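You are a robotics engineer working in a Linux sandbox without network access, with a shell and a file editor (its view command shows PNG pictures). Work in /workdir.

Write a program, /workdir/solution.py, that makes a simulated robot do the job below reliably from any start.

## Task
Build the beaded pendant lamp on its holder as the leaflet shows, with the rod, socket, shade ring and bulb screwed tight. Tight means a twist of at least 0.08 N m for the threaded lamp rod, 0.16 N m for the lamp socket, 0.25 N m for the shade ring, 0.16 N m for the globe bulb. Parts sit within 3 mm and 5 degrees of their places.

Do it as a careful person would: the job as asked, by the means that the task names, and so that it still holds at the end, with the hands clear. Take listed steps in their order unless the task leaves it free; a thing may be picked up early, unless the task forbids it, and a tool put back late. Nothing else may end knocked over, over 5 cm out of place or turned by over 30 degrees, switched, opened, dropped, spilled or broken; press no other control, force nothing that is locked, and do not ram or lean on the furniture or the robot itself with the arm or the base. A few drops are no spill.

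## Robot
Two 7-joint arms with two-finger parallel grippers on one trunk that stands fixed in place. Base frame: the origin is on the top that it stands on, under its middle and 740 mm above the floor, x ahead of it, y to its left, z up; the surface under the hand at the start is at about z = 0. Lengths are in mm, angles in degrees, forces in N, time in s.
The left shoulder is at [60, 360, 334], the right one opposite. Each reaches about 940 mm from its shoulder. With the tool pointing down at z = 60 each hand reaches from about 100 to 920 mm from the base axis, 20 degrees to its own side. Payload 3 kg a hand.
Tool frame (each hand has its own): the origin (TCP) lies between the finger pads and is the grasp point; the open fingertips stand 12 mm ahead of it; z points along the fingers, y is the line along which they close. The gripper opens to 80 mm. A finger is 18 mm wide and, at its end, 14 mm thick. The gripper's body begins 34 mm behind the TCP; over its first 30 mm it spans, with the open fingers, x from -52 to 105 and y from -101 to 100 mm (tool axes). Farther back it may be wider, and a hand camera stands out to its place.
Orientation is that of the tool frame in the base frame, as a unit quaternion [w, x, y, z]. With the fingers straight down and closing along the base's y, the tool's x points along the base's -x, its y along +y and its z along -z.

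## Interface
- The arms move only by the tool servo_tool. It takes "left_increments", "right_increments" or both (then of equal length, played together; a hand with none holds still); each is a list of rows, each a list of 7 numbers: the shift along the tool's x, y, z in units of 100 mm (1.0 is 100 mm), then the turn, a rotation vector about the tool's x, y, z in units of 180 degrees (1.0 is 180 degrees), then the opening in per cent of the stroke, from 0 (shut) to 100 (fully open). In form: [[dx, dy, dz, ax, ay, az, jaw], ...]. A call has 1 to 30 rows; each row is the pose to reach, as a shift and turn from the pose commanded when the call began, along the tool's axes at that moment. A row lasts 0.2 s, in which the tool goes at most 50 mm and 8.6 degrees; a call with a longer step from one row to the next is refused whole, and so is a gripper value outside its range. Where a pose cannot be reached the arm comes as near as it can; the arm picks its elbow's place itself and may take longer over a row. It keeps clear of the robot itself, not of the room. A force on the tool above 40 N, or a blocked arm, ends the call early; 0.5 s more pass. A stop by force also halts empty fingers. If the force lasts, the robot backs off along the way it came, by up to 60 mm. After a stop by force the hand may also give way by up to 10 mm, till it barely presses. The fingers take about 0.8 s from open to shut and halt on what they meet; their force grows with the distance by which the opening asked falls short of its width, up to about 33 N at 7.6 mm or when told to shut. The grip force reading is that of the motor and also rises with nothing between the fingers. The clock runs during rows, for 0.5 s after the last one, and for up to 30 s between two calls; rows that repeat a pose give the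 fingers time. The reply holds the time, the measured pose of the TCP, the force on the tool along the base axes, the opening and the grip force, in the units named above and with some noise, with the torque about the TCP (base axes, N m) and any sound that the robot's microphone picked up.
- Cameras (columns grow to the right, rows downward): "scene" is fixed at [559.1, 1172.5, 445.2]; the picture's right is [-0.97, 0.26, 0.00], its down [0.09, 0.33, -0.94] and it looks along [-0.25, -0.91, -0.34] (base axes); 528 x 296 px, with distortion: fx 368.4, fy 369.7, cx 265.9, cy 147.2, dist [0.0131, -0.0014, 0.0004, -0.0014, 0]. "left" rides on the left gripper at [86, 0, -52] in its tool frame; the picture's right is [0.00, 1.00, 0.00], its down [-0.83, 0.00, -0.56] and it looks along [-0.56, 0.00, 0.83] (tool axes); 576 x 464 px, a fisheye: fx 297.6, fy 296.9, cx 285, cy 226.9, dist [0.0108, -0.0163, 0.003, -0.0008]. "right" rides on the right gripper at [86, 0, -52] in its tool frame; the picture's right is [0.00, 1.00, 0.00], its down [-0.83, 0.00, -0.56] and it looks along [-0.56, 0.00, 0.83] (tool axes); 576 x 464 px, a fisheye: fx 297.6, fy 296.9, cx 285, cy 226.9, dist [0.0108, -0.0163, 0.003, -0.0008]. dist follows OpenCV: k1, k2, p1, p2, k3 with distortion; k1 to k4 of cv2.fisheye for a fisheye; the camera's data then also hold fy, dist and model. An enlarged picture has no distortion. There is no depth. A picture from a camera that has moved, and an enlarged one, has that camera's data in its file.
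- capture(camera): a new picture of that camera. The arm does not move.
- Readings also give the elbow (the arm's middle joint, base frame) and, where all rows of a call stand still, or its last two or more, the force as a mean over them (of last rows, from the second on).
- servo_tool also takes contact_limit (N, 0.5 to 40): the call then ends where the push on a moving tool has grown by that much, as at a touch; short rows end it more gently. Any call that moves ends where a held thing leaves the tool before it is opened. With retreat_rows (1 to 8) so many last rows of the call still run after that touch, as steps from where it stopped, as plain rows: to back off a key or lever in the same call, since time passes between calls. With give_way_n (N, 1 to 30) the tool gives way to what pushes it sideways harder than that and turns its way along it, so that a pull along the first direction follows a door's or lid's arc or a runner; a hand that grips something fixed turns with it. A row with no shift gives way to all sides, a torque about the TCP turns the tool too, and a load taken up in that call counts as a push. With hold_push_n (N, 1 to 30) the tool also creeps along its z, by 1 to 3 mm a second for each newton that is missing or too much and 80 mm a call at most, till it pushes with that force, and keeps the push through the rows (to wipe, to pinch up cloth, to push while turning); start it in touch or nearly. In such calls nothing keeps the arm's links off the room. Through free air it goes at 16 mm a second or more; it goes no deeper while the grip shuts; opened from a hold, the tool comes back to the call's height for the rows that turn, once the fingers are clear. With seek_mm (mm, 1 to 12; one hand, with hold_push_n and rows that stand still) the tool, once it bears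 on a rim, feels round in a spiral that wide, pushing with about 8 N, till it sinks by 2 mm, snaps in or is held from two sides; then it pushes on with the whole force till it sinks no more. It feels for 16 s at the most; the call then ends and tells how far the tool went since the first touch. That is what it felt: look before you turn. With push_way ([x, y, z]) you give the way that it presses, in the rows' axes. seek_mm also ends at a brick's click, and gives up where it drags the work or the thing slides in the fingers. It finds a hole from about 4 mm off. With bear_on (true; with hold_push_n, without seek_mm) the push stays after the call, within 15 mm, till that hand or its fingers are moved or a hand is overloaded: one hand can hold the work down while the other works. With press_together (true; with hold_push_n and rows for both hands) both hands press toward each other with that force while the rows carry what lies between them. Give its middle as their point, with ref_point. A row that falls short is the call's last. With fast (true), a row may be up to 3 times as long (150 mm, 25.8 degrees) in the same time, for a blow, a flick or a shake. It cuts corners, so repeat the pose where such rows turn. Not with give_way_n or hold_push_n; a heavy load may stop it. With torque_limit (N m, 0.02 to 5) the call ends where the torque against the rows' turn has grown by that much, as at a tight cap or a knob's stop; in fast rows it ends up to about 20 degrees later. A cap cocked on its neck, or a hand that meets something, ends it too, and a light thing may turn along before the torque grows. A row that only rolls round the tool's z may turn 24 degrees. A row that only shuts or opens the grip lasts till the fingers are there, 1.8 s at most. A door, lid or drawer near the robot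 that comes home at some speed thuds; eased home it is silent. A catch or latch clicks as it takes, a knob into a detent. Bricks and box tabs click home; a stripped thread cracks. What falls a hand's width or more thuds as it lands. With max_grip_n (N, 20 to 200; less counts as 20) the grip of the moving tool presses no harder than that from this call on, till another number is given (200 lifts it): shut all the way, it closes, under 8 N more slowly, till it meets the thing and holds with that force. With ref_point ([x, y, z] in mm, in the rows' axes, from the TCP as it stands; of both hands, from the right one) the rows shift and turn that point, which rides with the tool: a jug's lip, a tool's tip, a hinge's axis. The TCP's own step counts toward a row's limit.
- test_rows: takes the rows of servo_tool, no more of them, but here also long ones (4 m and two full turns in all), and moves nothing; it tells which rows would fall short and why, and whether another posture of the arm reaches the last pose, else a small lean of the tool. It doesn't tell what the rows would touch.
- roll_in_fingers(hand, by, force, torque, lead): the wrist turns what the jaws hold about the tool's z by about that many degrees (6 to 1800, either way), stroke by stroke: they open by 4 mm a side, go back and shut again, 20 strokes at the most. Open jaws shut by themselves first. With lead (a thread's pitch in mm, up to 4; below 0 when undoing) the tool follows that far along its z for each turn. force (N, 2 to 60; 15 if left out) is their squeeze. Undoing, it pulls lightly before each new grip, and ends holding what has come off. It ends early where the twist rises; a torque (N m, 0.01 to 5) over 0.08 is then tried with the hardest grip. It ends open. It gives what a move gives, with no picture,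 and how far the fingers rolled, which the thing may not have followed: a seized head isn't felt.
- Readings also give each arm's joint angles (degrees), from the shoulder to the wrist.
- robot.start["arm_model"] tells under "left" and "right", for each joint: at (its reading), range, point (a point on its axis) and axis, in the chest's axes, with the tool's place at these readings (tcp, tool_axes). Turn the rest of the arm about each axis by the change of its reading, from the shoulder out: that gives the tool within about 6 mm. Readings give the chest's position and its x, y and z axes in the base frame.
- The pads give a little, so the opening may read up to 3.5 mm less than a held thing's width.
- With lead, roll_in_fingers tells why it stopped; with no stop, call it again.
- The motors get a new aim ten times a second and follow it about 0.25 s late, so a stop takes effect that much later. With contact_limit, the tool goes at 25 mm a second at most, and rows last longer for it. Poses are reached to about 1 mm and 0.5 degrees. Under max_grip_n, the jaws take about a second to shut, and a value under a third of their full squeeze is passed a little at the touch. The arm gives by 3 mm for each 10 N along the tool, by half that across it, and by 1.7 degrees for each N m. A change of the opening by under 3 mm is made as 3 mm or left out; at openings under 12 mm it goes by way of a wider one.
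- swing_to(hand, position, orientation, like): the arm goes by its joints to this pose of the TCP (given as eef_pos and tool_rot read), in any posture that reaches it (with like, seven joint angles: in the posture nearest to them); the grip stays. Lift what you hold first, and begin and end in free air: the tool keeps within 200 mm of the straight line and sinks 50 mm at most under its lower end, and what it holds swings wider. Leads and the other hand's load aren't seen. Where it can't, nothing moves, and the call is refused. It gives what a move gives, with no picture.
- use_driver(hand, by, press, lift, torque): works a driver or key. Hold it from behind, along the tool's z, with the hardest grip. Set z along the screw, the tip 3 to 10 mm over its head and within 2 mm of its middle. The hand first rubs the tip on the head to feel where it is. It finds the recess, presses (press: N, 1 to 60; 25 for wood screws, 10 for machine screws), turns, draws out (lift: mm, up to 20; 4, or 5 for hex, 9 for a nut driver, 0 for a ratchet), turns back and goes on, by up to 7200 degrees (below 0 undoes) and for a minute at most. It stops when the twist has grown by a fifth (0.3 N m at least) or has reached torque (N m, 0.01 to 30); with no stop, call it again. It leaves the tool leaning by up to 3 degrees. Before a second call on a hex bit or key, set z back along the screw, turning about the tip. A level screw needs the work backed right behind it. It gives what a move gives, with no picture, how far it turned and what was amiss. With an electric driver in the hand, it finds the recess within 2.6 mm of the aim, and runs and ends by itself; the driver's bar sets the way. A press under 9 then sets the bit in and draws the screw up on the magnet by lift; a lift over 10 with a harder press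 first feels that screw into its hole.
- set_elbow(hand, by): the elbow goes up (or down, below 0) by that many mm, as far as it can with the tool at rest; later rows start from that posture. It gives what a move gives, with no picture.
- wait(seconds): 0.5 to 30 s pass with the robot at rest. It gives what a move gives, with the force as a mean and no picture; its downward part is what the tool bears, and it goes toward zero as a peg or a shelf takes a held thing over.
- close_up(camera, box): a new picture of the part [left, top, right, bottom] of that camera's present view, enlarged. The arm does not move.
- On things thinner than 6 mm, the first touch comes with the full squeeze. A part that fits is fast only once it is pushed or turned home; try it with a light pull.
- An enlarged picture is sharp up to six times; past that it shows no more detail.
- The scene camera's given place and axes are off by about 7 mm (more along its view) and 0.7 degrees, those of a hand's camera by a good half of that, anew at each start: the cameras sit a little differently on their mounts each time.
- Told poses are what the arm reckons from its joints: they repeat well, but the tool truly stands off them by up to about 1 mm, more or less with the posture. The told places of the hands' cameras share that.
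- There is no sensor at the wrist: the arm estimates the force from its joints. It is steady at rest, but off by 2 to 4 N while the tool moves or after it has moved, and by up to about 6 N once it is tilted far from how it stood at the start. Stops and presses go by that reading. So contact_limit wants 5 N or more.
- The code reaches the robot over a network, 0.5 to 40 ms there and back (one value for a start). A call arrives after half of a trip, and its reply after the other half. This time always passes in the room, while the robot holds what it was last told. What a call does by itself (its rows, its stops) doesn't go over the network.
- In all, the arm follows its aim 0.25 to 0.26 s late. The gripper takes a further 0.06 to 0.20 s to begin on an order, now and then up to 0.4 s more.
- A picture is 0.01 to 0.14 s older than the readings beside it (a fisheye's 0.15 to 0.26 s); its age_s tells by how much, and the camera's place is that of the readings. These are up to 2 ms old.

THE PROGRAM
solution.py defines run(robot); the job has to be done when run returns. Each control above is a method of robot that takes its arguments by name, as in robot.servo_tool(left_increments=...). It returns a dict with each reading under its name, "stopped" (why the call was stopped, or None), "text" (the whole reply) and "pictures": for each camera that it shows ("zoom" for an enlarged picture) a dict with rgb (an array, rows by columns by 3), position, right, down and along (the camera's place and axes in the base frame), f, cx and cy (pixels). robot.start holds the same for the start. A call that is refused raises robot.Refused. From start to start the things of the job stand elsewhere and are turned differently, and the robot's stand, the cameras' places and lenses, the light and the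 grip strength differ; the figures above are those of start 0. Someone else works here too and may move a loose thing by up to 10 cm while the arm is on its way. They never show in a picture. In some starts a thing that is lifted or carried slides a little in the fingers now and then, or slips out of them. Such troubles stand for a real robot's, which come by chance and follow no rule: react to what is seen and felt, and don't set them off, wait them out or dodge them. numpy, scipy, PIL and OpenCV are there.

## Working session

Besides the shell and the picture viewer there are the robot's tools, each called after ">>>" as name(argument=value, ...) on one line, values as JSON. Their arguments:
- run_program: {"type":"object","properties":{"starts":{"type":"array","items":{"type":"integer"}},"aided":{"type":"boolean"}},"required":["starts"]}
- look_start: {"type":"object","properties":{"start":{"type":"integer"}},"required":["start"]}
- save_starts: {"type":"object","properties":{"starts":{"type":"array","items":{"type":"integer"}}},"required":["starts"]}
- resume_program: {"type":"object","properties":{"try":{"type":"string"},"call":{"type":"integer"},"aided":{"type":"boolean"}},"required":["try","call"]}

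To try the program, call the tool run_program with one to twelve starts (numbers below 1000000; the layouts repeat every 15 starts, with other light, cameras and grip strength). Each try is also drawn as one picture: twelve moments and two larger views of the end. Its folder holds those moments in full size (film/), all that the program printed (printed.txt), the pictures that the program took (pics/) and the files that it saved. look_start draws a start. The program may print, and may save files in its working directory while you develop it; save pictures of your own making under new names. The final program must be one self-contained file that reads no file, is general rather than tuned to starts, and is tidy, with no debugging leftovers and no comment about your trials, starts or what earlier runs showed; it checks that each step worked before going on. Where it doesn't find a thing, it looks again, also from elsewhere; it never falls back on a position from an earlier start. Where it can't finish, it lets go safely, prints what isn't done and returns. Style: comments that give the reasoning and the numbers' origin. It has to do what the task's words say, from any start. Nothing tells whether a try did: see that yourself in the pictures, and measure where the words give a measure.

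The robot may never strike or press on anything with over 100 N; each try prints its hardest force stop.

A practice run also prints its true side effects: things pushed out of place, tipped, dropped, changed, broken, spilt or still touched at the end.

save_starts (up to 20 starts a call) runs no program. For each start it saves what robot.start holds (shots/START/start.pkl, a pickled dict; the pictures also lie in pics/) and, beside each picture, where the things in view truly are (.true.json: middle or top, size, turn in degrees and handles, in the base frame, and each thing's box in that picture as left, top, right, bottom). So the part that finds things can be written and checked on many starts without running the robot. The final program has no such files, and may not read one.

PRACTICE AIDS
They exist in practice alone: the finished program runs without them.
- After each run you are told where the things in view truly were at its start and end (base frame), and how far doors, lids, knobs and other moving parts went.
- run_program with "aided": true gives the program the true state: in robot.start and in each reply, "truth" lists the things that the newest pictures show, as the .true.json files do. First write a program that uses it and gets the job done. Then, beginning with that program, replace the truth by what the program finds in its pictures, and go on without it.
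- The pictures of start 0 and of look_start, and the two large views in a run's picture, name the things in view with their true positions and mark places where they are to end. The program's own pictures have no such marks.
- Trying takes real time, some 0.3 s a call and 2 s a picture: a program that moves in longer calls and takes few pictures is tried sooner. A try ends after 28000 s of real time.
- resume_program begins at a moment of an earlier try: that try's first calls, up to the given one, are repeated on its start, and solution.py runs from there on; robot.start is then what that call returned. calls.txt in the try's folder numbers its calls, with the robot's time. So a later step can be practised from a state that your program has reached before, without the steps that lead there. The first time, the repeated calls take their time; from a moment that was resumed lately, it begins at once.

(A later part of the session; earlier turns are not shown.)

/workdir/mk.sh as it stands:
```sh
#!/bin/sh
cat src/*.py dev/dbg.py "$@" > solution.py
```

```bash
cd /workdir && cat src/40_view.py src/45_holder.py src/46_fixtures.py
```

```text
# ---------------------------------------------------------------- pictures

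class View:
    """A picture with its camera. The mount (shift in mm and turn in degrees, in the camera's
    own axes) says how the camera truly sits compared with its told pose."""

    def __init__(self, picture, mount, robot_balls=NO_BALLS):
        self.rgb, self.robot_balls = picture["rgb"], robot_balls
        self.size = np.array(self.rgb.shape[1::-1])
        self.centre = np.array([picture["cx"], picture["cy"]])
        self.focal = np.array([picture["f"], picture.get("fy", picture["f"])])
        self.fisheye = picture["dist"] if picture.get("model") == "fisheye" else None
        self.told_place = np.array(picture["position"], float)
        self.told_axes = Rotation.from_matrix(np.c_[picture["right"], picture["down"], picture["along"]]).as_matrix()
        self._edges, self._free = {}, None
        self.remount(mount)

    def remount(self, mount):
        self.place = self.told_place + self.told_axes @ mount[:3]
        self.axes = self.told_axes @ Rotation.from_rotvec(mount[3:], degrees=True).as_matrix()
        return self

    def _bend(self, angle):
        return angle * np.polyval([*self.fisheye[::-1], 1], angle ** 2)

    def project(self, points):
        local = (points - self.place) @ self.axes
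        if self.fisheye is None:
            return self.centre + self.focal * local[..., :2] / np.maximum(local[..., 2:], 1e-3)
        off = np.linalg.norm(local[..., :2], axis=-1, keepdims=True) + 1e-9
        angle = np.minimum(np.arctan2(off, local[..., 2:]), 1.6)
        return self.centre + self.focal * local[..., :2] / off * self._bend(angle)

    def rays(self, pixels):
        flat = (pixels - self.centre) / self.focal
        off = np.linalg.norm(flat, axis=-1, keepdims=True) + 1e-9
        table = np.linspace(0, 1.6, 200)
        angle = np.arctan(off) if self.fisheye is None else np.interp(off, self._bend(table), table)
        return np.concatenate([flat / off * np.sin(angle), np.cos(angle)], -1) @ self.axes.T

    def on_level(self, pixels, z):
        """Where the pixels' rays meet the height z; rays that never do end far away."""
        rays = self.rays(pixels)
        return self.place + rays * (self.place[2] - z) / np.maximum(-rays[..., 2:], 1e-3)

    def shows(self, pixels, border=0):
        return ((pixels >= border) & (pixels <= self.size - 1 - border)).all(-1)

    def scale(self, point):
        """Pixels for each mm at that point."""
        return np.abs(self.project(point + self.axes[:, 0] / 2) - self.project(point - self.axes[:, 0] / 2))[0]

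    def unhidden(self, points):
        """Whether points lie in the picture, and not behind the robot."""
        if self._free is None:
            rays = self.rays(np.dstack(np.meshgrid(*(np.arange(2.0, n, 4) for n in self.size))))
            towards = self.robot_balls[:, :3] - self.place
            grazing = (towards ** 2).sum(1) - (1.3 * self.robot_balls[:, 3]) ** 2      # balls miss the corners
            self._free = (rays @ towards[grazing > 0].T < np.sqrt(grazing[grazing > 0])).all(2)
            self._free &= rays @ self.axes[:, 2] > 0.45         # the fisheye's corners are black
        pixels = self.project(points)
        cells = np.clip(pixels // 4, 0, np.array(self._free.shape[::-1]) - 1).astype(int)
        return self.shows(pixels, 2) & self._free[cells[..., 1], cells[..., 0]]

    def colours(self):
        """Logarithms of red over green, of blue over green and of the brightness."""
        red, green, blue = cv2.split(np.log(cv2.GaussianBlur(self.rgb.astype(np.float32), (0, 0), 1.2) + 8))
        return np.dstack([red - green, blue - green, (red + green + blue) / 3])

    def edges(self, blur):
        """The picture's structure tensor at that blur in pixels: two channels for the edges'
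        doubled direction and one for their strength. Logarithms make it alike in any light."""
        blur = round(1.25 ** round(np.log(max(blur, 1)) / np.log(1.25)), 2)
        if blur not in self._edges:
            smooth = cv2.GaussianBlur(np.log(self.rgb.astype(np.float32) + 12), (0, 0), blur)
            x, y = (cv2.Sobel(smooth, -1, *order, scale=blur / 8) for order in ((1, 0), (0, 1)))
            mix = np.ones((1, 3)) / 3
            self._edges[blur] = cv2.merge([cv2.transform(c, mix) for c in (x * x - y * y, 2 * x * y, x * x + y * y)])
        return self._edges[blur]

    def trace(self, points, along):
        """An outline in the picture: the indices of the points kept, their pixels and normals."""
        pixels = self.project(points)
        normals = unit(self.project(points + 0.1 * along) - pixels)[:, ::-1] * [1, -1]
        spacing = np.clip(np.ptp(points, axis=0).max() / 25, 0.7, 1.4) * self.scale(points.mean(0))
        cells = np.round(pixels / max(spacing, 2)) @ [1, 9999]
        kept = np.unique(cells, return_index=True)[1]           # where points crowd, one stands for all
        return kept, pixels[kept], normals[kept]


def sample(image, pixels):
    """An image's values at a row or a grid of pixels."""
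    values = cv2.remap(image, np.float32(pixels if pixels.ndim == 3 else pixels[None]), None, cv2.INTER_LINEAR)
    return values if pixels.ndim == 3 else values[0]


FAINT = 0.02 ** 2       # edge strength that counts half: a step of about 5 % in brightness


def doubled(normals):
    return np.c_[normals[:, 0] ** 2 - normals[:, 1] ** 2, 2 * normals[:, 0] * normals[:, 1]]


def agreement(view, outline, blur):
    """How well the picture's edges follow an outline: near 1 on true edges, 0 by chance."""
    _, pixels, normals = view.trace(*outline)
    edges = sample(view.edges(blur * view.scale(outline[0].mean(0))), pixels)
    return np.mean(np.sum(edges[:, :2] * doubled(normals), 1) / (edges[:, 2] + FAINT))


def slide(view, outline, reach, blur):
    """Shift an outline over the picture by up to reach mm. Gives the best agreement, and the
    ray on which the outline's middle then lies."""
    middle = outline[0].mean(0)
    scale = view.scale(middle)
    step = max(1, int(blur * scale))
    edges = view.edges(blur * scale)[::step, ::step]
    field = edges[..., :2] / (edges[..., 2:] + FAINT)
    _, pixels, normals = view.trace(*outline)
    span = int(reach * scale / step) + 1
    cells = np.round(pixels / step).astype(int) + span
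    field = np.pad(field, ((2 * span,) * 2, (2 * span,) * 2, (0, 0)))
    total = np.zeros((2 * span + 1, 2 * span + 1, 2), np.float32)
    for (x, y), weight in zip(cells, doubled(normals).astype(np.float32)):
        if 0 <= x < field.shape[1] - 2 * span and 0 <= y < field.shape[0] - 2 * span:
            total += field[y:y + 2 * span + 1, x:x + 2 * span + 1] * weight
    total = total.sum(2) / len(cells)
    best = np.array(np.unravel_index(total.argmax(), total.shape)[::-1])
    return total.max(), view.rays(view.project(middle) + (best - span) * step)


def pair_up(view, outline, reach):
    """For an outline's points, the nearest edges within reach mm. Gives a function that tells,
    for those points in a new place, how many mm they miss these edges by, weighted."""
    scale = view.scale(outline[0].mean(0))
    kept, pixels, normals = view.trace(*outline)
    offsets = np.linspace(-1, 1, 17) * max(reach * scale, 2.5)
    edges = sample(view.edges(reach * scale / 4), pixels[:, None] + offsets[:, None] * normals[:, None])
    across = np.maximum(np.sum(edges[..., :2] * doubled(normals)[:, None], 2), 0)
    strength = np.sqrt(across)
    left, mid, right = strength[:, :-2], strength[:, 1:-1], strength[:, 2:]
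    merit = (mid > left) * (mid >= right) * np.sqrt(mid) * np.exp(-np.linspace(-1, 1, 15) ** 2)
    pick = np.arange(len(kept)), merit.argmax(1)
    finer = (left - right)[pick] / np.minimum(2 * (left - 2 * mid + right)[pick], -1e-9)
    found = pixels + normals * (offsets[1:-1][pick[1]] + np.clip(finer, -1, 1) * (offsets[1] - offsets[0]))[:, None]
    weight = (merit[pick] > 0) * (across / (edges[..., 2] + FAINT))[:, 1:-1][pick]
    return lambda points: weight * np.sum((view.project(points[kept]) - found) * normals, 1) / scale


def solve(misses, start, spread, tolerance):
    """Robust Gauss-Newton steps on misses(x), with x kept near 0 by its spread. Misses beyond
    the tolerance fade out; as neighbours err alike, all of them weigh as much as 30 would."""
    x = np.array(start, float)
    miss = misses(x)
    slope = np.array([misses(x + 0.05 * row) - miss for row in np.eye(len(x))]).T / 0.05
    change = np.zeros(len(x))
    for _ in range(8):
        weight = 30 / len(miss) / 0.15 ** 2 / (1 + ((miss + slope @ change) / tolerance) ** 2) ** 2
        firm = np.diag(np.array(spread, float) ** -2)
        change = -np.linalg.solve(slope.T * weight @ slope + firm, slope.T * weight @ miss + firm @ x)
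    return x + change


def fit(views, shape, pose, spread):
    """Lay a shape's outline on the pictures' edges. The spread says how far it may be from
    the given pose: sideways and in height (mm), and in tilt (degrees)."""
    middle = pose.foot + pose.axis * shape.height / 2
    across = np.linalg.svd(pose.axis[None])[2][1:]

    def moved(x):
        rotation = Rotation.from_rotvec(x[3:] @ across, degrees=True).as_matrix()
        return rotation, middle + x[:3] - rotation @ middle

    x, found = np.zeros(5), pose
    for reach in (3.0, 2.0, 1.2, 0.8, 0.6):
        rotation, shift = moved(x)
        outlines = [shape.outline(found, view.place) for view in views]
        pairs = [(pair_up(view, outline, reach), (outline[0] - shift) @ rotation) for view, outline in zip(views, outlines)]

        def misses(x):
            rotation, shift = moved(x)
            return np.concatenate([miss(points @ rotation.T + shift) for miss, points in pairs])

        x = solve(misses, x, np.array(spread)[[0, 0, 1, 2, 2]], reach / 2)
        rotation, shift = moved(x)
        found = Pose(rotation @ pose.foot + shift, rotation @ pose.axis)
    return found


def shifted(view, shape, pose, reach, spread):
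    """Slide a shape's outline to where it fits the picture best: (agreement, pose). The picture
    gives a ray; the place on it is the likeliest by the spread."""
    outline = shape.outline(pose, view.place)
    score, ray = slide(view, outline, reach, min(0.5 + reach / 20, 1.3))
    start, firm = view.place - outline[0].mean(0), np.array(spread, float)[[0, 0, 1]] ** -2
    return score, Pose(pose.foot + start - ray * (firm * start @ ray) / (firm * ray @ ray), pose.axis)


def sight(view, shape, pose, reach, spread):
    """Find a shape within reach mm of a pose: (agreement, pose)."""
    pose = fit([view], shape, shifted(view, shape, pose, reach, spread)[1], spread)
    return agreement(view, shape.outline(pose, view.place), 0.35), pose


# ---------------------------------------------------------------- the holder as a gauge for the cameras

def holder_outline(eye):
    """Board, strap, screw heads and bush, in the holder's own axes (x along the strap)."""
    points, along = ([part] for part in BUSH.outline(Pose(np.zeros(3), UP), eye))
    for corner in ([80, 80, 18], [48, 11, 21]):
        corners = np.array([[1, 1, 1], [-1, 1, 1], [-1, -1, 1], [1, -1, 1]]) * corner
        for a, b in zip(corners, np.roll(corners, 1, 0)):
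            points.append(np.linspace(a, b, int(np.abs(b - a).max() / 4))[1:-1])
            along.append(np.tile(unit(b - a), (len(points[-1]), 1)))
    out = turn(UP, np.arange(0, 360, 20.0))[..., 0]
    for screw in [(x, y, 18.5) for x in (-68, 68) for y in (-68, 68)] + [(-36, 0, 21.5), (36, 0, 21.5)]:
        points.append(screw + 3.6 * out)
        along.append(np.cross(UP, out))
    return np.concatenate(points), np.concatenate(along)


def calibrate(views, place, yaw):
    """Find how a camera sits, and the holder's place and yaw, so that all its views of the holder
    agree: (agreement, place, yaw, mount). The views are left with that mount."""
    def unpack(x):
        for view in views:
            view.remount(x[4:])
        return turn(UP, yaw + x[3]), place + x[:3]

    x = np.zeros(10)
    spread = [10, 10, 0.3, 5, 3, 3, 7, 0.4, 0.4, 0.4]       # the last six: the camera's stated errors
    for reach in (12, 10, 8, 6, 4, 2.5, 1.5, 1, 1):
        axes, origin = unpack(x)
        own = [holder_outline((view.place - origin) @ axes) for view in views]
        outlines = [(points @ axes.T + origin, along @ axes.T) for points, along in own]
        pairs = [pair_up(view, outline, reach) for view, outline in zip(views, outlines)]

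        def misses(x):
            axes, origin = unpack(x)
            return np.concatenate([miss(points @ axes.T + origin) for miss, (points, _) in zip(pairs, own)])

        x = solve(misses, x, spread, reach / 2)
    origin = unpack(x)[1]
    score = np.median([agreement(view, outline, 0.5) for view, outline in zip(views, outlines)])
    return score, at_height(origin, 0), yaw + x[3], x[4:]


# ---------------------------------------------------------------- the table seen from above

CELL = 5.0
PLAN = np.stack(np.meshgrid(np.arange(-400, 1000, CELL), np.arange(-900, 900, CELL), 0.0, indexing="ij"), -1)[:, :, 0]


def ramp(values, low, high):
    return np.clip((values - low) / (high - low), 0, 1)


def top_colour(view):
    """The colour of the bare top, which the robot's feet stand on."""
    near = PLAN[(np.abs(PLAN[..., 0] - 150) < 80) & (np.abs(PLAN[..., 1]) < 300)]
    near = near[view.unhidden(near)]
    return np.median(sample(view.colours(), view.project(near)), 0)


def materials(view, top):
    """For each pixel, how much it looks like the bare top, like wood and like paper.
    Shadows shift the top's colour by up to 0.08 and darken it by 0.5; things differ by more."""
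    change = view.colours() - top
    bare = 1 - ramp(np.linalg.norm(change / [0.09, 0.09, 0.7], axis=2), 0.8, 1.2)
    wood = ramp(change[..., 0] - change[..., 1], 0.28, 0.42)
    paper = (1 - bare) * (1 - wood) * ramp(change[..., 2], 0.1, 0.45)
    return np.float32(np.dstack([bare, wood, paper]))


def mean_materials(looks, points):
    """The materials at points, as a mean over the views that show them (0 where none does).
    looks holds views with their materials."""
    seen = [view.unhidden(points)[..., None] for view, _ in looks]
    total = sum(sample(image, view.project(points)) * ok for (view, image), ok in zip(looks, seen))
    return np.float32(total / np.maximum(sum(seen), 1))


def patch(xs, ys, z, weights):
    """Marks on a level grid: x, y, z and shares of the weights for (bare, wood, paper)."""
    return [(x, y, z, *np.array(weights) / (len(xs) * len(ys))) for x in xs for y in ys]


def frame(half, z, weights):
    """Marks along the sides of a square."""
    side = np.linspace(-half, half, 7)
    return patch(side, [-half, half], z, weights) + patch([-half, half], side, z, weights)


# The holder is a board 160 mm square, with a steel strap along its x.
HOLDER_MARKS = (frame(73, 18, (0, 0.25, 0)) + frame(94, 18, (0.25, -0.5, 0))
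                + patch([-40, -25, 25, 40], [0], 18, (0, -0.1, 0)) + patch([0], [-40, -25, 25, 40], 18, (0, 0.1, 0)))
# The leaflet is a sheet of 420 x 297 mm that leans back on a prop; its origin is its foot edge.
LEAN = 27.0
LEAFLET_MARKS = (patch([8], np.linspace(-195, 195, 11), 15, (0, 0, 0.25))
                 + patch([-8], np.linspace(-195, 195, 11), 0, (0.25, 0, 0))
                 + [mark for z in (40, 120, 200, 250) for x in [z * np.tan(np.radians(LEAN))]
                    for mark in patch([x], [-200, -100, 0, 100, 200], z, (0, 0, 0.125))
                    + patch([x], [-222, 222], z, (0, 0, -0.1))])


def best_place(looks, marks, yaws):
    """Where on the top, and how turned, a thing's marks fit best: (score, place, yaw)."""
    marks = np.array(marks)
    levels = {z: np.pad(mean_materials(looks, PLAN + z * UP), ((60, 60), (60, 60), (0, 0))) for z in set(marks[:, 2])}
    layers = [levels[mark[2]] @ np.float32(mark[3:]) for mark in marks]
    best = (-np.inf, None, None)
    for yaw in yaws:
        cells = np.round(marks[:, :3] @ turn(UP, yaw).T / CELL).astype(int) + 60
        score = sum(layer[x:x + PLAN.shape[0], y:y + PLAN.shape[1]] for layer, (x, y, _) in zip(layers, cells))
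        if score.max() > best[0]:
            best = (score.max(), PLAN.reshape(-1, 3)[score.argmax()], yaw)
    return best


def table_top(looks):
    """Which cells lie on the table: those within the hull of its larger bare stretches."""
    bare = ndimage.binary_opening(mean_materials(looks, PLAN)[..., 0] > 0.4, iterations=3)
    labels = ndimage.label(bare)[0]
    sizes = np.bincount(labels[bare])
    hull = cv2.convexHull(cv2.findNonZero(np.uint8(bare & (sizes[labels] > sizes.max() / 20))))
    return cv2.fillConvexPoly(np.zeros(bare.shape, np.uint8), hull, 1) > 0
```

```bash
cd /workdir && cat src/50_scene.py dev/dbg.py
```

```text
# ---------------------------------------------------------------- what stands where

LENS, GAZE = np.array([86.0, 0, -52]), unit(np.array([-0.56, 0, 0.83]))     # a hand's camera in its tool axes
YAWS = np.arange(0, 360, 10.0)
SURE = 0.48     # agreement from which a part counts as seen: true ones get 0.55 to 0.9, others up to 0.45


class Thing:
    """A part at its place. As a solid to keep clear of, it is the hull round it."""

    SIDES = turn(UP, np.arange(-90, 91, 15.0))[:, :2, 0].T       # directions in the half section

    def __init__(self, part, pose):
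        self.part, self.pose = part, pose
        self.middle = part.middle(pose)

    def distance(self, points):
        far = np.linalg.norm(points - self.middle, axis=-1) - np.hypot(self.part.radius, self.part.height / 2)
        near = points[far < 60] - self.pose.foot
        section = np.c_[np.linalg.norm(np.cross(near, self.pose.axis), axis=1), near @ self.pose.axis]
        far[far < 60] = (section @ self.SIDES - (self.part.corners @ self.SIDES).max(0)).max(1)
        return far


def slab(height):
    """What to keep above where it isn't known yet what stands there."""
    return Box([0, 0, 0], np.eye(3), [4000, 4000, 2 * height])


def resting_spread(pose):
    """How far a resting part may be from a guess: the support fixes its height, and its tilt if it stands."""
    return (8, 0.5, 0.1) if abs(pose.axis[2]) > 0.9999 else (8, 1, 5)


def in_the_way(solids, points, eye):
    """Whether the solids hide each of the points from an eye (or from its own eye)."""
    way = points[..., None, :] + unit(eye - points)[..., None, :] * np.arange(0, 320, 8.0)[:, None]
    return np.min([solid.distance(way).min(-1) for solid in solids], 0) < 3


class Scene:
    """What the cameras have found: the fixed things, the loose parts and the lamp so far."""

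    def __init__(self, hands, rng):
        self.hands, self.rng = hands, rng
        self.fixed, self.loose, self.built = [], [], []
        self.holes = {}         # the block's places for the rod and the bulb
        self.holder = self.board = self.top = None
        self.robot = [Ball(ball) for ball in np.concatenate([TRUNK] + [hand.stem() for hand in hands]) if ball[2] < 500]

    def lamp(self):
        return [self.board, Thing(BUSH, Pose(self.holder, UP))] + self.built

    def round_about(self, but=None):
        return self.fixed + [thing for thing in self.loose if thing is not but]

    def solids(self):
        return self.lamp() + self.round_about()

    def missing(self):
        return Counter(step.part for step in STEPS[len(self.built):]) - Counter(thing.part for thing in self.loose)

    def forget(self, thing, reach):
        """Count a thing as missing, and the loose ones within reach mm of it."""
        self.built = [other for other in self.built if other is not thing]
        self.loose = [other for other in self.loose if apart(other.middle, thing.middle) > reach]

    def room(self, places):
        """How far places on the table are from the nearest thing."""
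        return np.min([solid.distance(places + 8 * UP) for solid in self.solids() + self.robot], 0)

    def free_spots(self, part):
        """Places where a part may be set down, those first that lie well for both arms."""
        inside = ndimage.distance_transform_edt(np.pad(self.top, 1))[1:-1, 1:-1] * CELL
        spots = PLAN[::6, ::6][(np.minimum(inside - 50, self.room(PLAN)) > part.radius + 25)[::6, ::6]]
        awkward = sum((np.linalg.norm(spots - hand.base, axis=1) - 500) ** 2 for hand in self.hands)
        chosen = []
        for spot in spots[np.argsort(awkward + 0.3 * ((spots - self.holder) ** 2).sum(1))]:
            if all(apart(spot, other) > 70 for other in chosen):
                chosen.append(spot)
        return chosen[:10]

    def look_from(self, eyes, target, rolls, solids, hands=None):
        """Bring the handier camera to one of the eyes, facing the target; gives its hand, or None."""
        axes = np.concatenate([turn(way, rolls) @ turn_onto(DOWN @ GAZE, way) @ DOWN for way in unit(target - eyes)])
        places = np.repeat(eyes, len(rolls), 0) - axes @ LENS
        choice = [(hand, hand.approaches(places, axes, 0, solids)) for hand in hands or self.hands]
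        for hand, ways in sorted((pair for pair in choice if pair[1]), key=lambda pair: pair[1][0].cost):
            if hand.come_to(ways, solids):
                return hand
        return None

    def survey(self):
        """Find table, holder and leaflet from high above, and calibrate the cameras on the holder."""
        high = [slab(280)]      # the leaflet, 265 mm, is the tallest thing
        for hand in self.hands:
            hand.move(at_height(hand.place, max(390, hand.place[2])), contact_limit=15)
        looks = {hand: [] for hand in self.hands}
        # The first four stations cover what both arms reach; the others are looked from only if need be.
        for count, (x, y) in enumerate([(330, 280), (330, -280), (150, -110), (150, 130),
                                        (450, 0), (520, 450), (520, -450), (100, 600), (100, -600)], 1):
            hand = self.look_from(np.array([[x, y, 500.0]]), np.array([x + 125.0, y, 0]), np.arange(-20, 21, 10.0),
                                  high, [self.hands[y < 0]])
            if hand:
                view = hand.look()
                if hand.top_colour is None:
                    hand.top_colour = top_colour(view)
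                looks[hand].append((view, materials(view, hand.top_colour)))
            every = sum(looks.values(), [])
            if count >= 4 and all(looks.values()):
                score, place, yaw = best_place(every, HOLDER_MARKS, np.arange(0, 180, 2))
                if score > 0.7 and self.find_leaflet(every):
                    break
        else:
            raise Trouble("the holder or the leaflet is not to be seen")
        places = [self.gauge(hand, [view for view, _ in looks[hand]], place, yaw) for hand in self.hands]
        self.holder = np.mean(places, 0)
        self.board = Box(self.holder, turn(UP, yaw), [162, 162, 37])
        self.top = table_top(every)
        self.find_leaflet(every)

    def find_leaflet(self, looks):
        score, place, yaw = best_place(looks, LEAFLET_MARKS, np.arange(0, 360, 2))
        axes = turn(UP, yaw) @ turn([0, 1, 0], LEAN)
        # The box holds the sheet and its prop, with 10 mm to spare for what the fit may be off.
        self.fixed = [Box(place + axes @ [80, 0, 148], axes, [180, 440, 317])]
        return score > 0.55

    def gauge(self, hand, far_views, place, yaw):
        """Calibrate a hand's camera, and give the holder's place. Rolling the wrist takes the camera
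        round the holder, which tells its shift from the holder's; the far views tell its turn."""
        solids = self.fixed + [slab(215)]       # the rod stands 208 mm tall
        views = [view for view in far_views if view.unhidden(place + 30 * UP)]
        for off, height in ((0, 250), (60, 250), (110, 260), (160, 280)):
            places = place + height * UP + off * turn(UP, self.rng.uniform(0, 360, len(YAWS)))[..., 0]
            way = hand.come_to(hand.approaches(places, pointing_down(YAWS), 0, solids, sweep=80), solids)
            for roll in (0, -80, 80) if way else ():
                if hand.travel(way.there + roll * ROLL, solids):
                    views.append(hand.enlarge(hand.look(), place + 18 * UP, 125))
            if way:
                score, found, _, mount = calibrate(views, place, yaw)
                if score > SURE:
                    hand.mount = mount
                    for view in far_views:
                        view.remount(mount)
                    return found
        raise Trouble(f"the {hand.side} camera gets no clear view of the holder")

    def search(self, near, spread, fallen):
        """Look over the table till no part is missing, first where they likely are: within about
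        spread mm of near. Places that were hidden or looked odd get another look from elsewhere."""
        doubt = self.top * (np.exp(-0.5 * ((PLAN - near) ** 2).sum(2) / spread ** 2) + 0.01)
        for count in range(24):
            if not self.missing():
                return
            doubt *= self.room(PLAN) > 10
            target = PLAN.reshape(-1, 3)[(ndimage.gaussian_filter(doubt, 60 / CELL) * (doubt > 0)).argmax()]
            doubt *= 1 - 0.7 * np.exp(-0.5 * ((PLAN - target) ** 2).sum(2) / 120 ** 2)
            unknown = slab(max(part.stands + part.height for part in self.missing()) + 10)
            for slant in (10, 25, 40) if count < 8 else self.rng.permutation([10, 25, 40]):
                eyes = target + 420 * turn(UP, YAWS[::3]) @ turn([0, 1, 0], slant) @ UP
                eyes = eyes[~in_the_way(self.solids() + self.robot, target + 20 * UP, eyes)]
                hand = len(eyes) and self.look_from(eyes, target, YAWS[::3], self.solids() + [unknown])
                if hand:
                    doubt *= self.scan(hand, fallen)
                    break

    def scan(self, hand, fallen):
        """Name what stands out from the bare top in this view. Gives for each cell how much of
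        the doubt about it is left."""
        view, cells = hand.look(), PLAN + 8 * UP
        shown = self.top & view.unhidden(cells) & (unit(view.place - cells)[..., 2] > 0.72)
        odd = shown & (sample(materials(view, hand.top_colour), view.project(cells))[..., 0] < 0.5)
        blobs = odd.copy()
        blobs[odd] = ~in_the_way(self.solids(), cells[odd], view.place)
        sizes = ndimage.distance_transform_edt(ndimage.binary_fill_holes(blobs)) * CELL
        while self.missing() and sizes.max() > 8:
            point, size = cells.reshape(-1, 3)[sizes.argmax()], sizes.max()
            thing = self.recognise(hand.enlarge(view, point, 1.3 * size + 35), point, size, fallen)
            sizes[np.linalg.norm(cells - point, axis=2) < 1.4 * size + 4] = 0
            if thing:
                self.note(thing)
                sizes[sizes > 0] *= ~in_the_way([thing], cells[sizes > 0], view.place)
        for part in (BULB, ROD):
            if part in self.missing():
                self.look_in_block(hand, view, part)
        return np.where(odd, 0.6, ~shown)

    def recognise(self, view, point, size, fallen):
        """The part that explains most of the edges round a blob of that radius, or None."""
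        pixel, guesses = view.project(point), []
        for part in {step.part for step in STEPS[len(self.built):]} - {ROD}:
            if not 0.45 < part.radius / size < 2.5:
                continue
            poses = [Pose(part.stands * UP, UP)]
            if fallen and part in self.missing():
                poses += [part.resting(0 * UP, turn(UP, yaw) @ turn([0, 1, 0], tilt) @ UP, 0)
                          for tilt in [0, *part.lies] for yaw in (range(0, 360, 20) if tilt % 180 else [0])]
            poses = [Pose(pose.foot + at_height(view.on_level(pixel, part.middle(pose)[2]), 0), pose.axis)
                     for pose in poses]
            slid = [shifted(view, part, pose, 22, resting_spread(pose)) for pose in poses]
            for _, pose in sorted(slid, key=lambda pair: -pair[0])[:4]:
                score, pose = sight(view, part, pose, 2, resting_spread(pose))
                edges = len(view.trace(*part.outline(pose, view.place))[0])
                guesses.append(((score - 0.35) * edges, score, Thing(part, pose)))
        _, score, thing = max(guesses, key=lambda guess: guess[0], default=(0, 0, None))
        return thing if score > SURE else None

    def note(self, thing):
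        """Add a part that was seen. If none of its kind is missing, the nearest one has moved."""
        alike = [other for other in self.loose if other.part is thing.part]
        nearest = min(alike, key=lambda other: apart(other.middle, thing.middle), default=None)
        if nearest and (thing.part not in self.missing() or apart(nearest.middle, thing.middle) < 15):
            self.loose.remove(nearest)
        self.loose.append(thing)

    def look_in_block(self, hand, view, part):
        """Bulb and rod stand 58 mm apart in a block. The rod is too thin to make a blob, and
        either may lean once it has dropped back into its wide hole."""
        bulb = self.holes.get(BULB, next((thing.pose for thing in self.loose if thing.part is BULB), None))
        if bulb is None or apart(bulb.foot, view.place) > 260:
            return
        if part in self.holes:
            poses = [Pose(self.holes[part].foot, turn(way, lean) @ UP)
                     for way in turn(UP, YAWS[::3])[..., 0] for lean in (1, 3, 5.5, 8)]
        else:
            poses = [Pose(at_height(bulb.foot, ROD.stands) + 58 * way, UP) for way in turn(UP, YAWS)[..., 0]]
        view, spread = hand.enlarge(view, bulb.foot + part.height / 2 * UP, part.height / 2 + 35), (4, 0.5, 1)
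        _, pose = max((shifted(view, part, pose, 6, spread) for pose in poses), key=lambda pair: pair[0])
        score, pose = sight(view, part, pose, 2, spread)
        if score > SURE:
            self.note(Thing(part, pose))
            if not self.holes:
                self.holes = {BULB: bulb, ROD: Pose(pose.foot, UP)}
                x, y, _ = way = unit(at_height(pose.foot - bulb.foot, 0))
                self.fixed.append(Box(at_height(bulb.foot, 0) + 24 * way, turn(UP, np.degrees(np.arctan2(y, x))),
                                      [134, 56, 52]))


# ---- development log (not part of the final program)
import time, pickle
np.set_printoptions(precision=1, suppress=True, linewidth=220)
_log=open('log.txt','w'); _S={'calls':0,'clock':0,'truth':[]}
def LOG(*a): print(f"[{_S['calls']} {_S['clock']:.0f}s]",*a,file=_log,flush=True)
class _Robot:
    def __init__(s,r): s._r=r; s.start=r.start; s.Refused=r.Refused
    def __getattr__(s,n):
        def call(**k):
            try: r=getattr(s._r,n)(**k)
            except s._r.Refused as e: LOG('refused',n,str(e)[:90]); raise
            _S['calls']+=1; _S['clock']=r.get('clock',_S['clock'])
            for p in (r.get('pictures') or {}).values(): p['call']=_S['calls']
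            if r.get('truth') and n=='capture': _S['truth']=r['truth']
            heard=[l for l in r['text'].split('\n') if 'heard' in l]
            if n=='test_rows' and 'every row is in reach' not in r['text']: LOG('test_rows',r['text'][:160].replace('\n',' '))
            if r.get('stopped') or heard or n=='roll_in_fingers' or 'seek_mm' in k:
                side=k.get('hand') or ('left' if 'left_increments' in k else 'right')
                LOG('  ',n,side,r.get(side+'_eef_pos'),'w',r.get(side+'_gripper_width'),'F',r.get(side+'_wrist_force'),(r.get('stopped') or '')[:110],heard or '',r.get('fingers rolled',''),r.get('strokes',''))
            return r
        return call
_V=View.__init__
def _vi(s,p,*a): _V(s,p,*a); s.call=p.get('call'); s.mount=a[0]
View.__init__=_vi
_sights=[]; _sight=sight
def sight(view,shape,pose,reach,spread):
    s,p=_sight(view,shape,pose,reach,spread); n=getattr(getattr(shape,'shape',shape),'name',None) or {id(BUSH):'bush',id(TIP):'tip'}.get(id(shape),'nut')
    import sys; who=sys._getframe(1).f_code.co_name
    _sights.append(dict(call=view.call,who=who,name=n,guess=tuple(pose),pose=tuple(p),score=s,reach=reach,spread=spread,mount=view.mount))
    if who!='recognise':
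        t=min(_S['truth'],key=lambda t:np.linalg.norm(t['centre']-(p.foot+p.axis*shape.height/2)),default=None)
        LOG('   sight',who,n,f'pic {view.call} {s:.2f}',p.foot,'d',p.foot-pose.foot,f'tilt {angle_between(p.axis,UP):.1f}',(t['name'],t['centre'],t.get('tilt')) if t else '')
    return s,p
_cal=calibrate
def calibrate(*a):
    r=_cal(*a); LOG('calibrate',len(a[0]),f'{r[0]:.2f}',r[1],f'{r[2]:.1f}',r[3][:3],np.round(r[3][3:],2).tolist()); return r
_bp=best_place
def best_place(*a):
    r=_bp(*a); LOG('best_place',f'{r[0]:.2f}',r[1:]); return r
def _wrap(c,n,f):
    o=getattr(c,n)
    def w(s,*a,**k):
        r=o(s,*a,**k); f(s,r,*a,**k); return r
    setattr(c,n,w)
_wrap(Scene,'recognise',lambda s,r,v,p,size,*a,**k: LOG('  blob',p[:2],round(size),'pic',v.call,(r.part.name,r.pose.foot,round(angle_between(r.pose.axis,UP))) if r else None, round(max([x['score'] for x in _sights if x['call']==v.call],default=0),2)))
_wrap(Scene,'look_from',lambda s,r,e,t,*a: LOG('look_from',t,r and (r.side,r.place)))
_wrap(Hand,'come_to',lambda s,r,ways,*a: LOG(' come_to',s.side,r and (round(r.cost),r.place,r.there.round()),'' if not ways or r is ways[0] else 'NOT FIRST'))
_wrap(Hand,'travel',lambda s,r,*a: r or LOG('  travel failed',s.side,s.joints,a[0]))
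_print=print
def print(*a,**k):
    _print(*a,**k)
    if 'file' not in k: LOG('PRINT',*a)
_run=run
def run(robot):
    t0=time.time(); c0=time.process_time()
    try: _run(_Robot(robot))
    finally:
        pickle.dump(_sights,open('sights.pkl','wb')); _print(f"clock {_S['clock']:.0f} calls {_S['calls']} real {time.time()-t0:.0f} cpu {time.process_time()-c0:.0f}")
if 'Builder' in globals():
    _wrap(Builder,'plan',lambda s,r,t,*a: LOG('PLAN',t.part.name,t.pose.foot,r[0] and r[0].side,r[1:]))
    _wrap(Builder,'see_hold',lambda s,r: LOG('  hold',s.hold.foot,np.round(s.hold.axis,3).tolist(),'w',s.hand.width))
    _lg=Builder.let_go
    def _lg2(s): LOG('  let go at',in_base(s.hold,s.hand.place,s.hand.axes).foot); _lg(s)
    Builder.let_go=_lg2
```

```bash
cd /workdir && cat src/60_job.py && ./mk.sh
```

```text
# ---------------------------------------------------------------- the job

# How the tool may lean against a part's axis, about its closing line. Small leans help near an
# arm's foot; large ones take a part that lies on its side, and stand it up over the lamp.
LEANS = (0, -15, 20, 40, -30, -45, 65, -65, 90)


def tips_reach(axes):
    """How far under the TCP the fingertips (12 mm ahead, 18 mm wide) end, and 1.5 mm to spare."""
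    return 12 * np.abs(axes[..., 2, 2]) + 9 * np.abs(axes[..., 2, 0]) + 1.5


def in_tool(pose, place, axes):
    return Pose((pose.foot - place) @ axes, pose.axis @ axes)


def in_base(hold, place, axes):
    return Pose(place + axes @ hold.foot, axes @ hold.axis)


class Builder:
    """Puts the lamp together, part by part."""

    def __init__(self, robot):
        self.rng, readings = np.random.default_rng(0), dict(robot.start)
        self.hands = left, right = [Hand(robot, readings, side, self.rng) for side in ("left", "right")]
        left.other, right.other = right, left
        self.scene = Scene(self.hands, self.rng)
        self.hand = left                # the hand at work
        self.part = self.hold = None    # what it holds, and that part's pose in tool axes
        self.axis = {}                  # for each hand, where it has last seen the lamp's axis
        self.done = 0                   # steps finished
        # Of the step at issue: where its part was last, the ways of taking it so far, and its troubles.
        self.last_seen, self.tried, self.troubles = None, Counter(), Counter()

    def build(self):
        """Work through the steps. One is given up when the same trouble comes a fifth time."""
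        for step in STEPS:
            self.last_seen, self.tried, self.troubles = None, Counter(), Counter()
            while True:
                try:
                    self.advance(step)
                    break
                except Trouble as trouble:
                    print(f"{step.part.name}: {trouble}")
                    self.troubles[str(trouble)] += 1
                    self.back_off()
                    if max(self.troubles.values()) == 5 or self.troubles.total() == 20:
                        return
            self.done += 1

    def advance(self, step):
        """Carry a step on to its end, from wherever a trouble has left it."""
        scene = self.scene
        if scene.holder is None:
            scene.survey()
        if self.part and self.troubles.total() % 3 == 0:        # this hold keeps failing
            self.set_down(self.hand)
        if not self.part and len(scene.built) == self.done and not self.has_landed(step):
            self.fetch(step)
        if self.part:
            self.put_on(step)
        if step.lead:
            self.tighten(step)

    def has_landed(self, step):
        """Whether a part that was lost at the lamp has come down on its seat."""
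        scene = self.scene
        return (self.last_seen is not None and apart(self.last_seen, scene.holder) < 100
                and step.part in scene.missing() and self.check_seat(step, step.thread) is not None)

    def fetch(self, step):
        """Get the step's part into a hand that can put it on. On the way it may have to be drawn
        out from under something, stood up or set down for the other hand."""
        for _ in range(4):
            thing = self.find(step.part)
            self.last_seen = thing.middle
            hand, lean, direct = self.plan(thing, step)
            if not hand:
                self.draw_out(thing)
                continue
            self.tried[hand, lean] += 1
            self.pick(hand, thing, lean)
            if direct:
                return
            self.set_down(hand.other)
        raise Trouble("neither hand gets it to the lamp")

    def find(self, part):
        scene = self.scene
        if part in scene.missing():     # moved or dropped parts come to rest within about 120 mm
            near, spread = (scene.holder, 400) if self.last_seen is None else (at_height(self.last_seen, 0), 120)
            scene.search(near, spread, fallen=self.last_seen is not None or bool(self.troubles))
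        things = [thing for thing in scene.loose if thing.part is part]
        if not things:
            raise Trouble("it is nowhere to be seen")
        return max(things, key=lambda thing: (round(abs(thing.pose.axis[2]), 1), -apart(thing.middle, scene.holder)))

    # ---- planning

    def ways_to_take(self, hand, thing, lean, sweep=0.0):
        part, (foot, axis) = thing.part, thing.pose
        heading = np.degrees(np.arctan2(axis[1], axis[0]))
        axes = turn_onto(UP, axis) @ pointing_down(YAWS + heading, lean)
        axes = axes[(np.abs(axes[:, 2, 1]) < 0.16) & (axes[:, 2, 2] < -0.4)]       # jaws level, from above
        places = foot + axis * part.grip - axes[:, :, 1] * part.wall
        support = foot[2] - part.resting(foot, axis, 0).foot[2]
        places[:, 2] = np.maximum(places[:, 2], support + tips_reach(axes))
        on_lamp = thing in self.scene.built
        solids = self.scene.round_about(but=thing) + ([] if on_lamp else self.scene.lamp())
        for rise in (60, 35):
            ways = hand.approaches(places, axes, rise, solids, self.scene.lamp() if on_lamp else [thing],
                                   part.width + 16, sweep=sweep)
            if ways or not len(axes):
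                break
        return ways

    def ways_to_put(self, hand, part, hold, foot, rise, solids, work):
        """Ways to lower a held part upright till its foot is at that place."""
        axes = turn(UP, YAWS) @ turn_onto(DOWN @ hold.axis, UP) @ DOWN
        return hand.approaches(foot - axes @ hold.foot, axes, rise, solids, work, part.width + 10, part.balls(hold))

    def heights(self, step, hold):
        """The lamp's top, and how low the held part's foot is taken: to just over its seat or the
        start of its thread, or till the rod, passing between the fingers, is 8 mm short of the palm."""
        top = max([thing.pose.foot[2] + thing.part.height for thing in self.scene.built], default=BUSH.height)
        return top, max(step.seat + step.thread + 1.5, top - 26 + hold.foot @ hold.axis)

    def ways_to_lamp(self, hand, step, hold):
        top, low = self.heights(step, hold)
        return self.ways_to_put(hand, step.part, hold, self.scene.holder + low * UP, top + 25 - low,
                                self.scene.round_about(), self.scene.lamp())

    def plan(self, thing, step):
        """Which hand, if any, takes the thing, with what lean, and whether it gets it to the lamp.
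        A way that has been tried for this step counts as worse, so that another gets its turn."""
        options = []
        for lean in LEANS:
            for hand in self.hands:
                for take in self.ways_to_take(hand, thing, lean)[:1]:
                    put = self.ways_to_lamp(hand, step, in_tool(thing.pose, take.place, take.axes))
                    cost = take.cost + abs(lean) / 3 + apart(take.place, hand.base) / 60 + 12 * self.tried[hand, lean]
                    options += [(cost + put[0].cost, hand, lean, True)] if put else []
                    options.append((cost + 90, hand, lean, False))
            if options and min(option[0] for option in options) < 75:
                break
        return min(options, key=lambda option: option[0], default=(0, None, 0, False))[1:]

    # ---- taking and setting down

    def close_in(self, hand, thing, ways, opening):
        """Go over a thing, look at it again and bring the open fingers down by it. Gives its pose."""
        self.hand, part, scene = hand, thing.part, self.scene
        hand.move(opening=opening)
        way = hand.come_to(ways, scene.solids())
        if not way:
            raise Trouble(f"the {hand.side} arm finds no way to it")
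        shape = Among(part, scene.built[:self.done] if thing in scene.built else [])
        spread = (8, 0.5, 1.5) if part is ROD else resting_spread(thing.pose)
        score, pose = sight(hand.look_at(part, thing.pose, 12), shape, thing.pose, 12, spread)
        if score < SURE - 0.1:
            scene.forget(thing, 0)
            raise Trouble("it is no longer where it was")
        turned = turn_onto(thing.pose.axis, pose.axis) if angle_between(thing.pose.axis, pose.axis) > 1.5 else np.eye(3)
        was, now = (p.foot + p.axis * part.grip for p in (thing.pose, pose))
        place, axes = at_height(now + turned @ (way.place - was), way.place[2]), turned @ way.axes
        hand.settle(place + way.start - way.place, axes)
        if hand.move(place, step=5, contact_limit=10) and hand.place[2] > place[2] + 2.5:
            hand.move(place + way.start - way.place, step=10)
            scene.forget(thing, 170)        # a neighbour may have been moved here
            raise Trouble("the fingers met something on their way down")
        return pose

    def pick(self, hand, thing, lean):
        part = thing.part
        pose = self.close_in(hand, thing, self.ways_to_take(hand, thing, lean), part.width + 16)
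        self.scene.forget(thing, 0)
        hand.move(opening=0, dwell=2)
        if abs(hand.width - part.width) > min(4, 0.7 * part.width):
            raise Trouble(f"the jaws shut to {hand.width} mm, which is not its width")
        hold = in_tool(pose, hand.place, hand.axes)
        hold.foot[1] += part.wall - (hold.foot + hold.axis * part.grip)[1]      # the jaws have centred it
        self.part, self.hold, hand.load = part, hold, part.balls(hold)
        self.lift(60)

    def draw_out(self, thing):
        """Hook one fingertip into a wide opening, the hand leaning away as far as its camera clears
        the table, and draw the thing 90 mm that way. The open fingers' middles are 47 mm out."""
        scene, axes = self.scene, np.tile(pointing_down(YAWS, -26), (2, 1, 1))
        out = -unit(axes[:, :, 2] * [1, 1, 0])
        places = (thing.pose.foot + 3 * out + 10 * UP - 12 * axes[:, :, 2]
                  + np.repeat([49, -49], len(YAWS))[:, None] * axes[:, :, 1])
        others = scene.lamp() + scene.round_about(but=thing)
        ends = thing.middle + np.multiply.outer([45, 90], out)
        free = np.min([solid.distance(ends) for solid in others], (0, 1)) > thing.part.radius + 5
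        for hand in self.hands if thing.part in (RING, CUP) else ():
            ways = hand.approaches(places[free], axes[free], -50 * axes[free, :, 2], others, [thing], 80)
            if ways:
                self.close_in(hand, thing, ways, 80)
                hand.move(hand.aim - 90 * unit(hand.aim_axes[:, 2] * [1, 1, 0]), step=5, contact_limit=10)
                scene.forget(thing, 0)
                self.last_seen = hand.place
                self.lift(60)
                return
        raise Trouble("neither hand reaches it")

    def lift(self, by):
        """Straight up by that much, or as far as the arm gets."""
        hand = self.hand
        for rise in (by, by * 0.6, by * 0.3):
            if hand.reaches(hand.aim + rise * UP):
                hand.move(hand.aim + rise * UP, step=15)
                return

    def holds(self):
        return self.part is not None and self.hand.width > self.part.width - min(5, 0.7 * self.part.width)

    def let_go(self):
        self.hand.move(opening=self.part.width + 10, dwell=3)
        self.part, self.hand.load = None, NO_BALLS

    def back_off(self):
        """After trouble: note a part as lost if it is, and get the hand out of the way."""
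        hand = self.hand
        if not self.holds():
            if self.part:
                self.last_seen = hand.place
            self.part, hand.load = None, NO_BALLS
            hand.move(opening=max(hand.width + 10, hand.opening), dwell=3)
        try:
            self.lift(60)
        except Trouble:
            self.back_off()

    def set_down(self, taker):
        """Stand the held part on a free spot where the taker gets at it, or in its hole."""
        hand, part, scene, options = self.hand, self.part, self.scene, []
        for spot in [scene.holes[part].foot] if part in scene.holes else scene.free_spots(part):
            thing = Thing(part, Pose(spot, UP))
            put = self.ways_to_put(hand, part, self.hold, spot + 0.5 * UP, 50, scene.lamp() + scene.round_about(), [])
            take = put and self.ways_to_take(taker, thing, 0)
            if put:
                options.append((put[0].cost + (take[0].cost if take else 200), put, thing))
                if options[-1][0] < 50:
                    break
        _, put, thing = min(options, key=lambda option: option[0], default=(0, [], None))
        way = hand.come_to(put, scene.solids())
        if not way:
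            raise Trouble("there is no place to set it down")
        self.see_hold()
        hand.move(*self.tool_for(thing.pose.foot + 12 * UP, way.axes))
        hand.move(hand.aim - 12 * UP, step=3, contact_limit=6)
        self.let_go()
        scene.loose.append(thing)
        self.lift(60)

    def see_hold(self):
        """Measure how the part lies in the fingers, where it may have slid or swung."""
        hand, part = self.hand, self.part
        pose = in_base(self.hold, hand.place, hand.axes)
        view = hand.look_at(part, pose, 8)
        if not self.holds():
            raise Trouble("it has left the fingers")
        spread = (3, 3, 2)
        score, found = sight(view, part, pose, 6, spread)
        if score < 0.6:
            for swing in turn(hand.axes[:, 1], np.array([-24, -16, -10, -6, -3, 3, 6, 10, 16, 24])):
                swung = Pose(hand.place + swing @ (pose.foot - hand.place), swing @ pose.axis)
                other = sight(view, part, swung, 8, spread)
                if other[0] > score + 0.03:
                    score, found = other
        if score < 0.35:
            raise Trouble("it isn't clear how it lies in the fingers")
        if part is ROD:     # its far end needs a close-up of its own
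            top, spread = found.foot + found.axis * part.grip, (3, 1, 0.3)
            found = Pose(found.foot + found.axis * (part.grip - (hand.place - found.foot) @ found.axis) * 0.5, found.axis)
            view = hand.look_at(Nut.SHAFT, found, 5)
            nut = max((Nut(yaw) for yaw in range(0, 60, 4)), key=lambda nut: shifted(view, nut, found, 5, spread)[0])
            score, end = sight(view, nut, found, 5, spread)
            if score > SURE:
                found = Pose(end.foot, unit(top - end.foot))
        self.hold = in_tool(found, hand.place, hand.axes)
        hand.load = part.balls(self.hold)

    def tool_for(self, foot, axes):
        """The tool's pose, near those axes, that has the held part upright with its foot there.
        A tilt under 1.5 degrees of a short part is within what the camera can tell."""
        axis = axes @ self.hold.axis
        if self.part is ROD or angle_between(axis, UP) > 1.5:
            axes = turn_onto(axis, UP) @ axes
        return foot - axes @ self.hold.foot, axes

    # ---- on the lamp

    def see_lamp(self):
        """Where the lamp's axis is by this arm's reckoning. The hand steps aside till its camera is
        right over the lamp, so that an error in height does not count."""
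        hand, built = self.hand, self.scene.built
        seats = {thing.part: thing.pose.foot[2] for thing in built}
        shape, seat = (SOCKET, seats[SOCKET]) if SOCKET in seats else (TIP, seats[ROD]) if built else (BUSH, 0)
        pose = Pose(self.axis.get(hand, self.scene.holder) + seat * UP, UP)
        aside = at_height(pose.foot - hand.aim - hand.aim_axes @ LENS, 0)
        aside *= max(1, (self.part.radius + 25) / np.linalg.norm(aside))
        space = hand.space(self.scene.solids())
        for share in (1, 0.7, 0.4):
            place = hand.aim + share * aside
            posture, ok = hand.linkage.solve(hand.joints, place, hand.aim_axes)
            if ok[0] and space.gap(posture)[0] > 3 and hand.reaches(place):
                hand.move(place)
                break
        score, found = sight(hand.look_at(shape, pose, 6) if shape is not TIP else
                             hand.enlarge(hand.look(), pose.foot + ROD.height * UP, 20), shape, pose, 4, (3, 0.5, 0.1))
        self.axis[hand] = at_height(found.foot if score > SURE else pose.foot, 0)
        return self.axis[hand]

    def put_on(self, step):
        """Bring the held part over the lamp, lower it on and let it go."""
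        hand, part, scene = self.hand, step.part, self.scene
        way = hand.come_to(self.ways_to_lamp(hand, step, self.hold), scene.solids())
        if not way:
            raise Trouble(f"the {hand.side} arm finds no way to the lamp")
        axis = self.see_lamp()
        hand.settle(way.start, way.axes)
        self.see_hold()
        top, low = self.heights(step, self.hold)
        hand.settle(*self.tool_for(axis + (top + 8) * UP, way.axes))
        hand.move(hand.aim - (top + 8 - low) * UP, step=2.5, contact_limit=7)

        def short():
            return in_base(self.hold, hand.place, hand.axes).foot[2] > low + 2.5

        if short() and part is not ROD:     # the rod would only swing in the fingers
            hand.move(hold_push_n=8, seek_mm=5, push_way=(-UP @ hand.axes).tolist())
        if short() or not self.holds():
            raise Trouble("it does not go on")
        self.let_go()
        self.last_seen = scene.holder
        hand.move(at_height(hand.aim, max(top, hand.aim[2] + 15) + 45), step=15)
        if self.check_seat(step, step.thread) is None:
            raise Trouble("it is not on its seat")

    def check_seat(self, step, above):
        """Look for the step's part about so many mm above its seat, and note it as built or not.
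        Gives how far above it is, or None. If the view from here leaves doubt, a camera goes round."""
        scene, part = self.scene, step.part
        del scene.built[self.done:]
        pose = Pose(self.axis.get(self.hand, scene.holder) + (step.seat + above) * UP, UP)
        thing, hand = Thing(part, pose), self.hand
        for yaws in (None, YAWS[:18], YAWS[18:]):
            if yaws is not None:        # from 50 degrees up, a camera still sees the shade's floor
                eyes = thing.middle + 230 * turn(UP, yaws) @ turn([0, 1, 0], 40) @ UP
                hand = scene.look_from(eyes, thing.middle, YAWS[::3], scene.solids() + [thing])
            if hand:
                score, found = sight(hand.look_at(part, pose, 8), Among(part, scene.built), pose, 5, (1, 3, 0.5))
                if score > SURE and found.foot[2] < step.seat + step.thread + 4:
                    scene.built.append(thing)
                    return found.foot[2] - step.seat
        return None

    def tighten(self, step):
        """Take the newest part along its axis and screw it down till the twist has risen."""
        thing = self.scene.built[-1]
        for sweep in (85, 50, 30):
            choice = [(hand, self.ways_to_take(hand, thing, 0, sweep)) for hand in self.hands]
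            choice = [(hand, ways) for hand, ways in choice if ways]
            if choice:
                break
        else:
            raise Trouble("neither hand has room to turn it")
        hand, ways = min(choice, key=lambda pair: pair[1][0].cost - 10 * (pair[0] is self.hand) + 12 * self.tried[pair[0]])
        self.tried[hand] += 1
        self.close_in(hand, thing, ways, step.part.width + 16)
        expected, rolled = 360 * step.thread / step.lead, 0
        for _ in range(30):
            # Past the thread's end the pads are slipping, so the twist asked for comes down.
            torque = step.torque * (1 if rolled < 1.2 * expected else 0.75)
            stopped = hand.order("roll_in_fingers", hand=hand.side, by=1800, force=20, torque=torque, lead=step.lead)
            more = abs(hand.readings["fingers rolled"])
            rolled += more
            if stopped and (more < 30 or rolled > 0.85 * expected) or rolled > 1.5 * expected + 1000:
                break
        hand.take_stock()
        hand.opening = hand.width
        self.lift(60)
        above = self.check_seat(step, 0)
        if above is None or above > 0.6 * step.thread or "twist" not in stopped:
            self.check_seat(step, step.thread if above is None else above)
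            raise Trouble(f"it is not screwed tight ({stopped or 'the twist has not risen'})")

    def finish(self):
        """Let go of what is still held, and take the hands clear."""
        try:
            if self.holds():
                self.set_down(self.hand)
            self.lift(80)
        except Trouble as trouble:
            print(trouble)


def run(robot):
    builder = Builder(robot)
    builder.build()
    builder.finish()
    left = [step.part.name for step in STEPS[builder.done:]]
    print("Not done: " + ", ".join(left) if left else "The lamp is built.")
```

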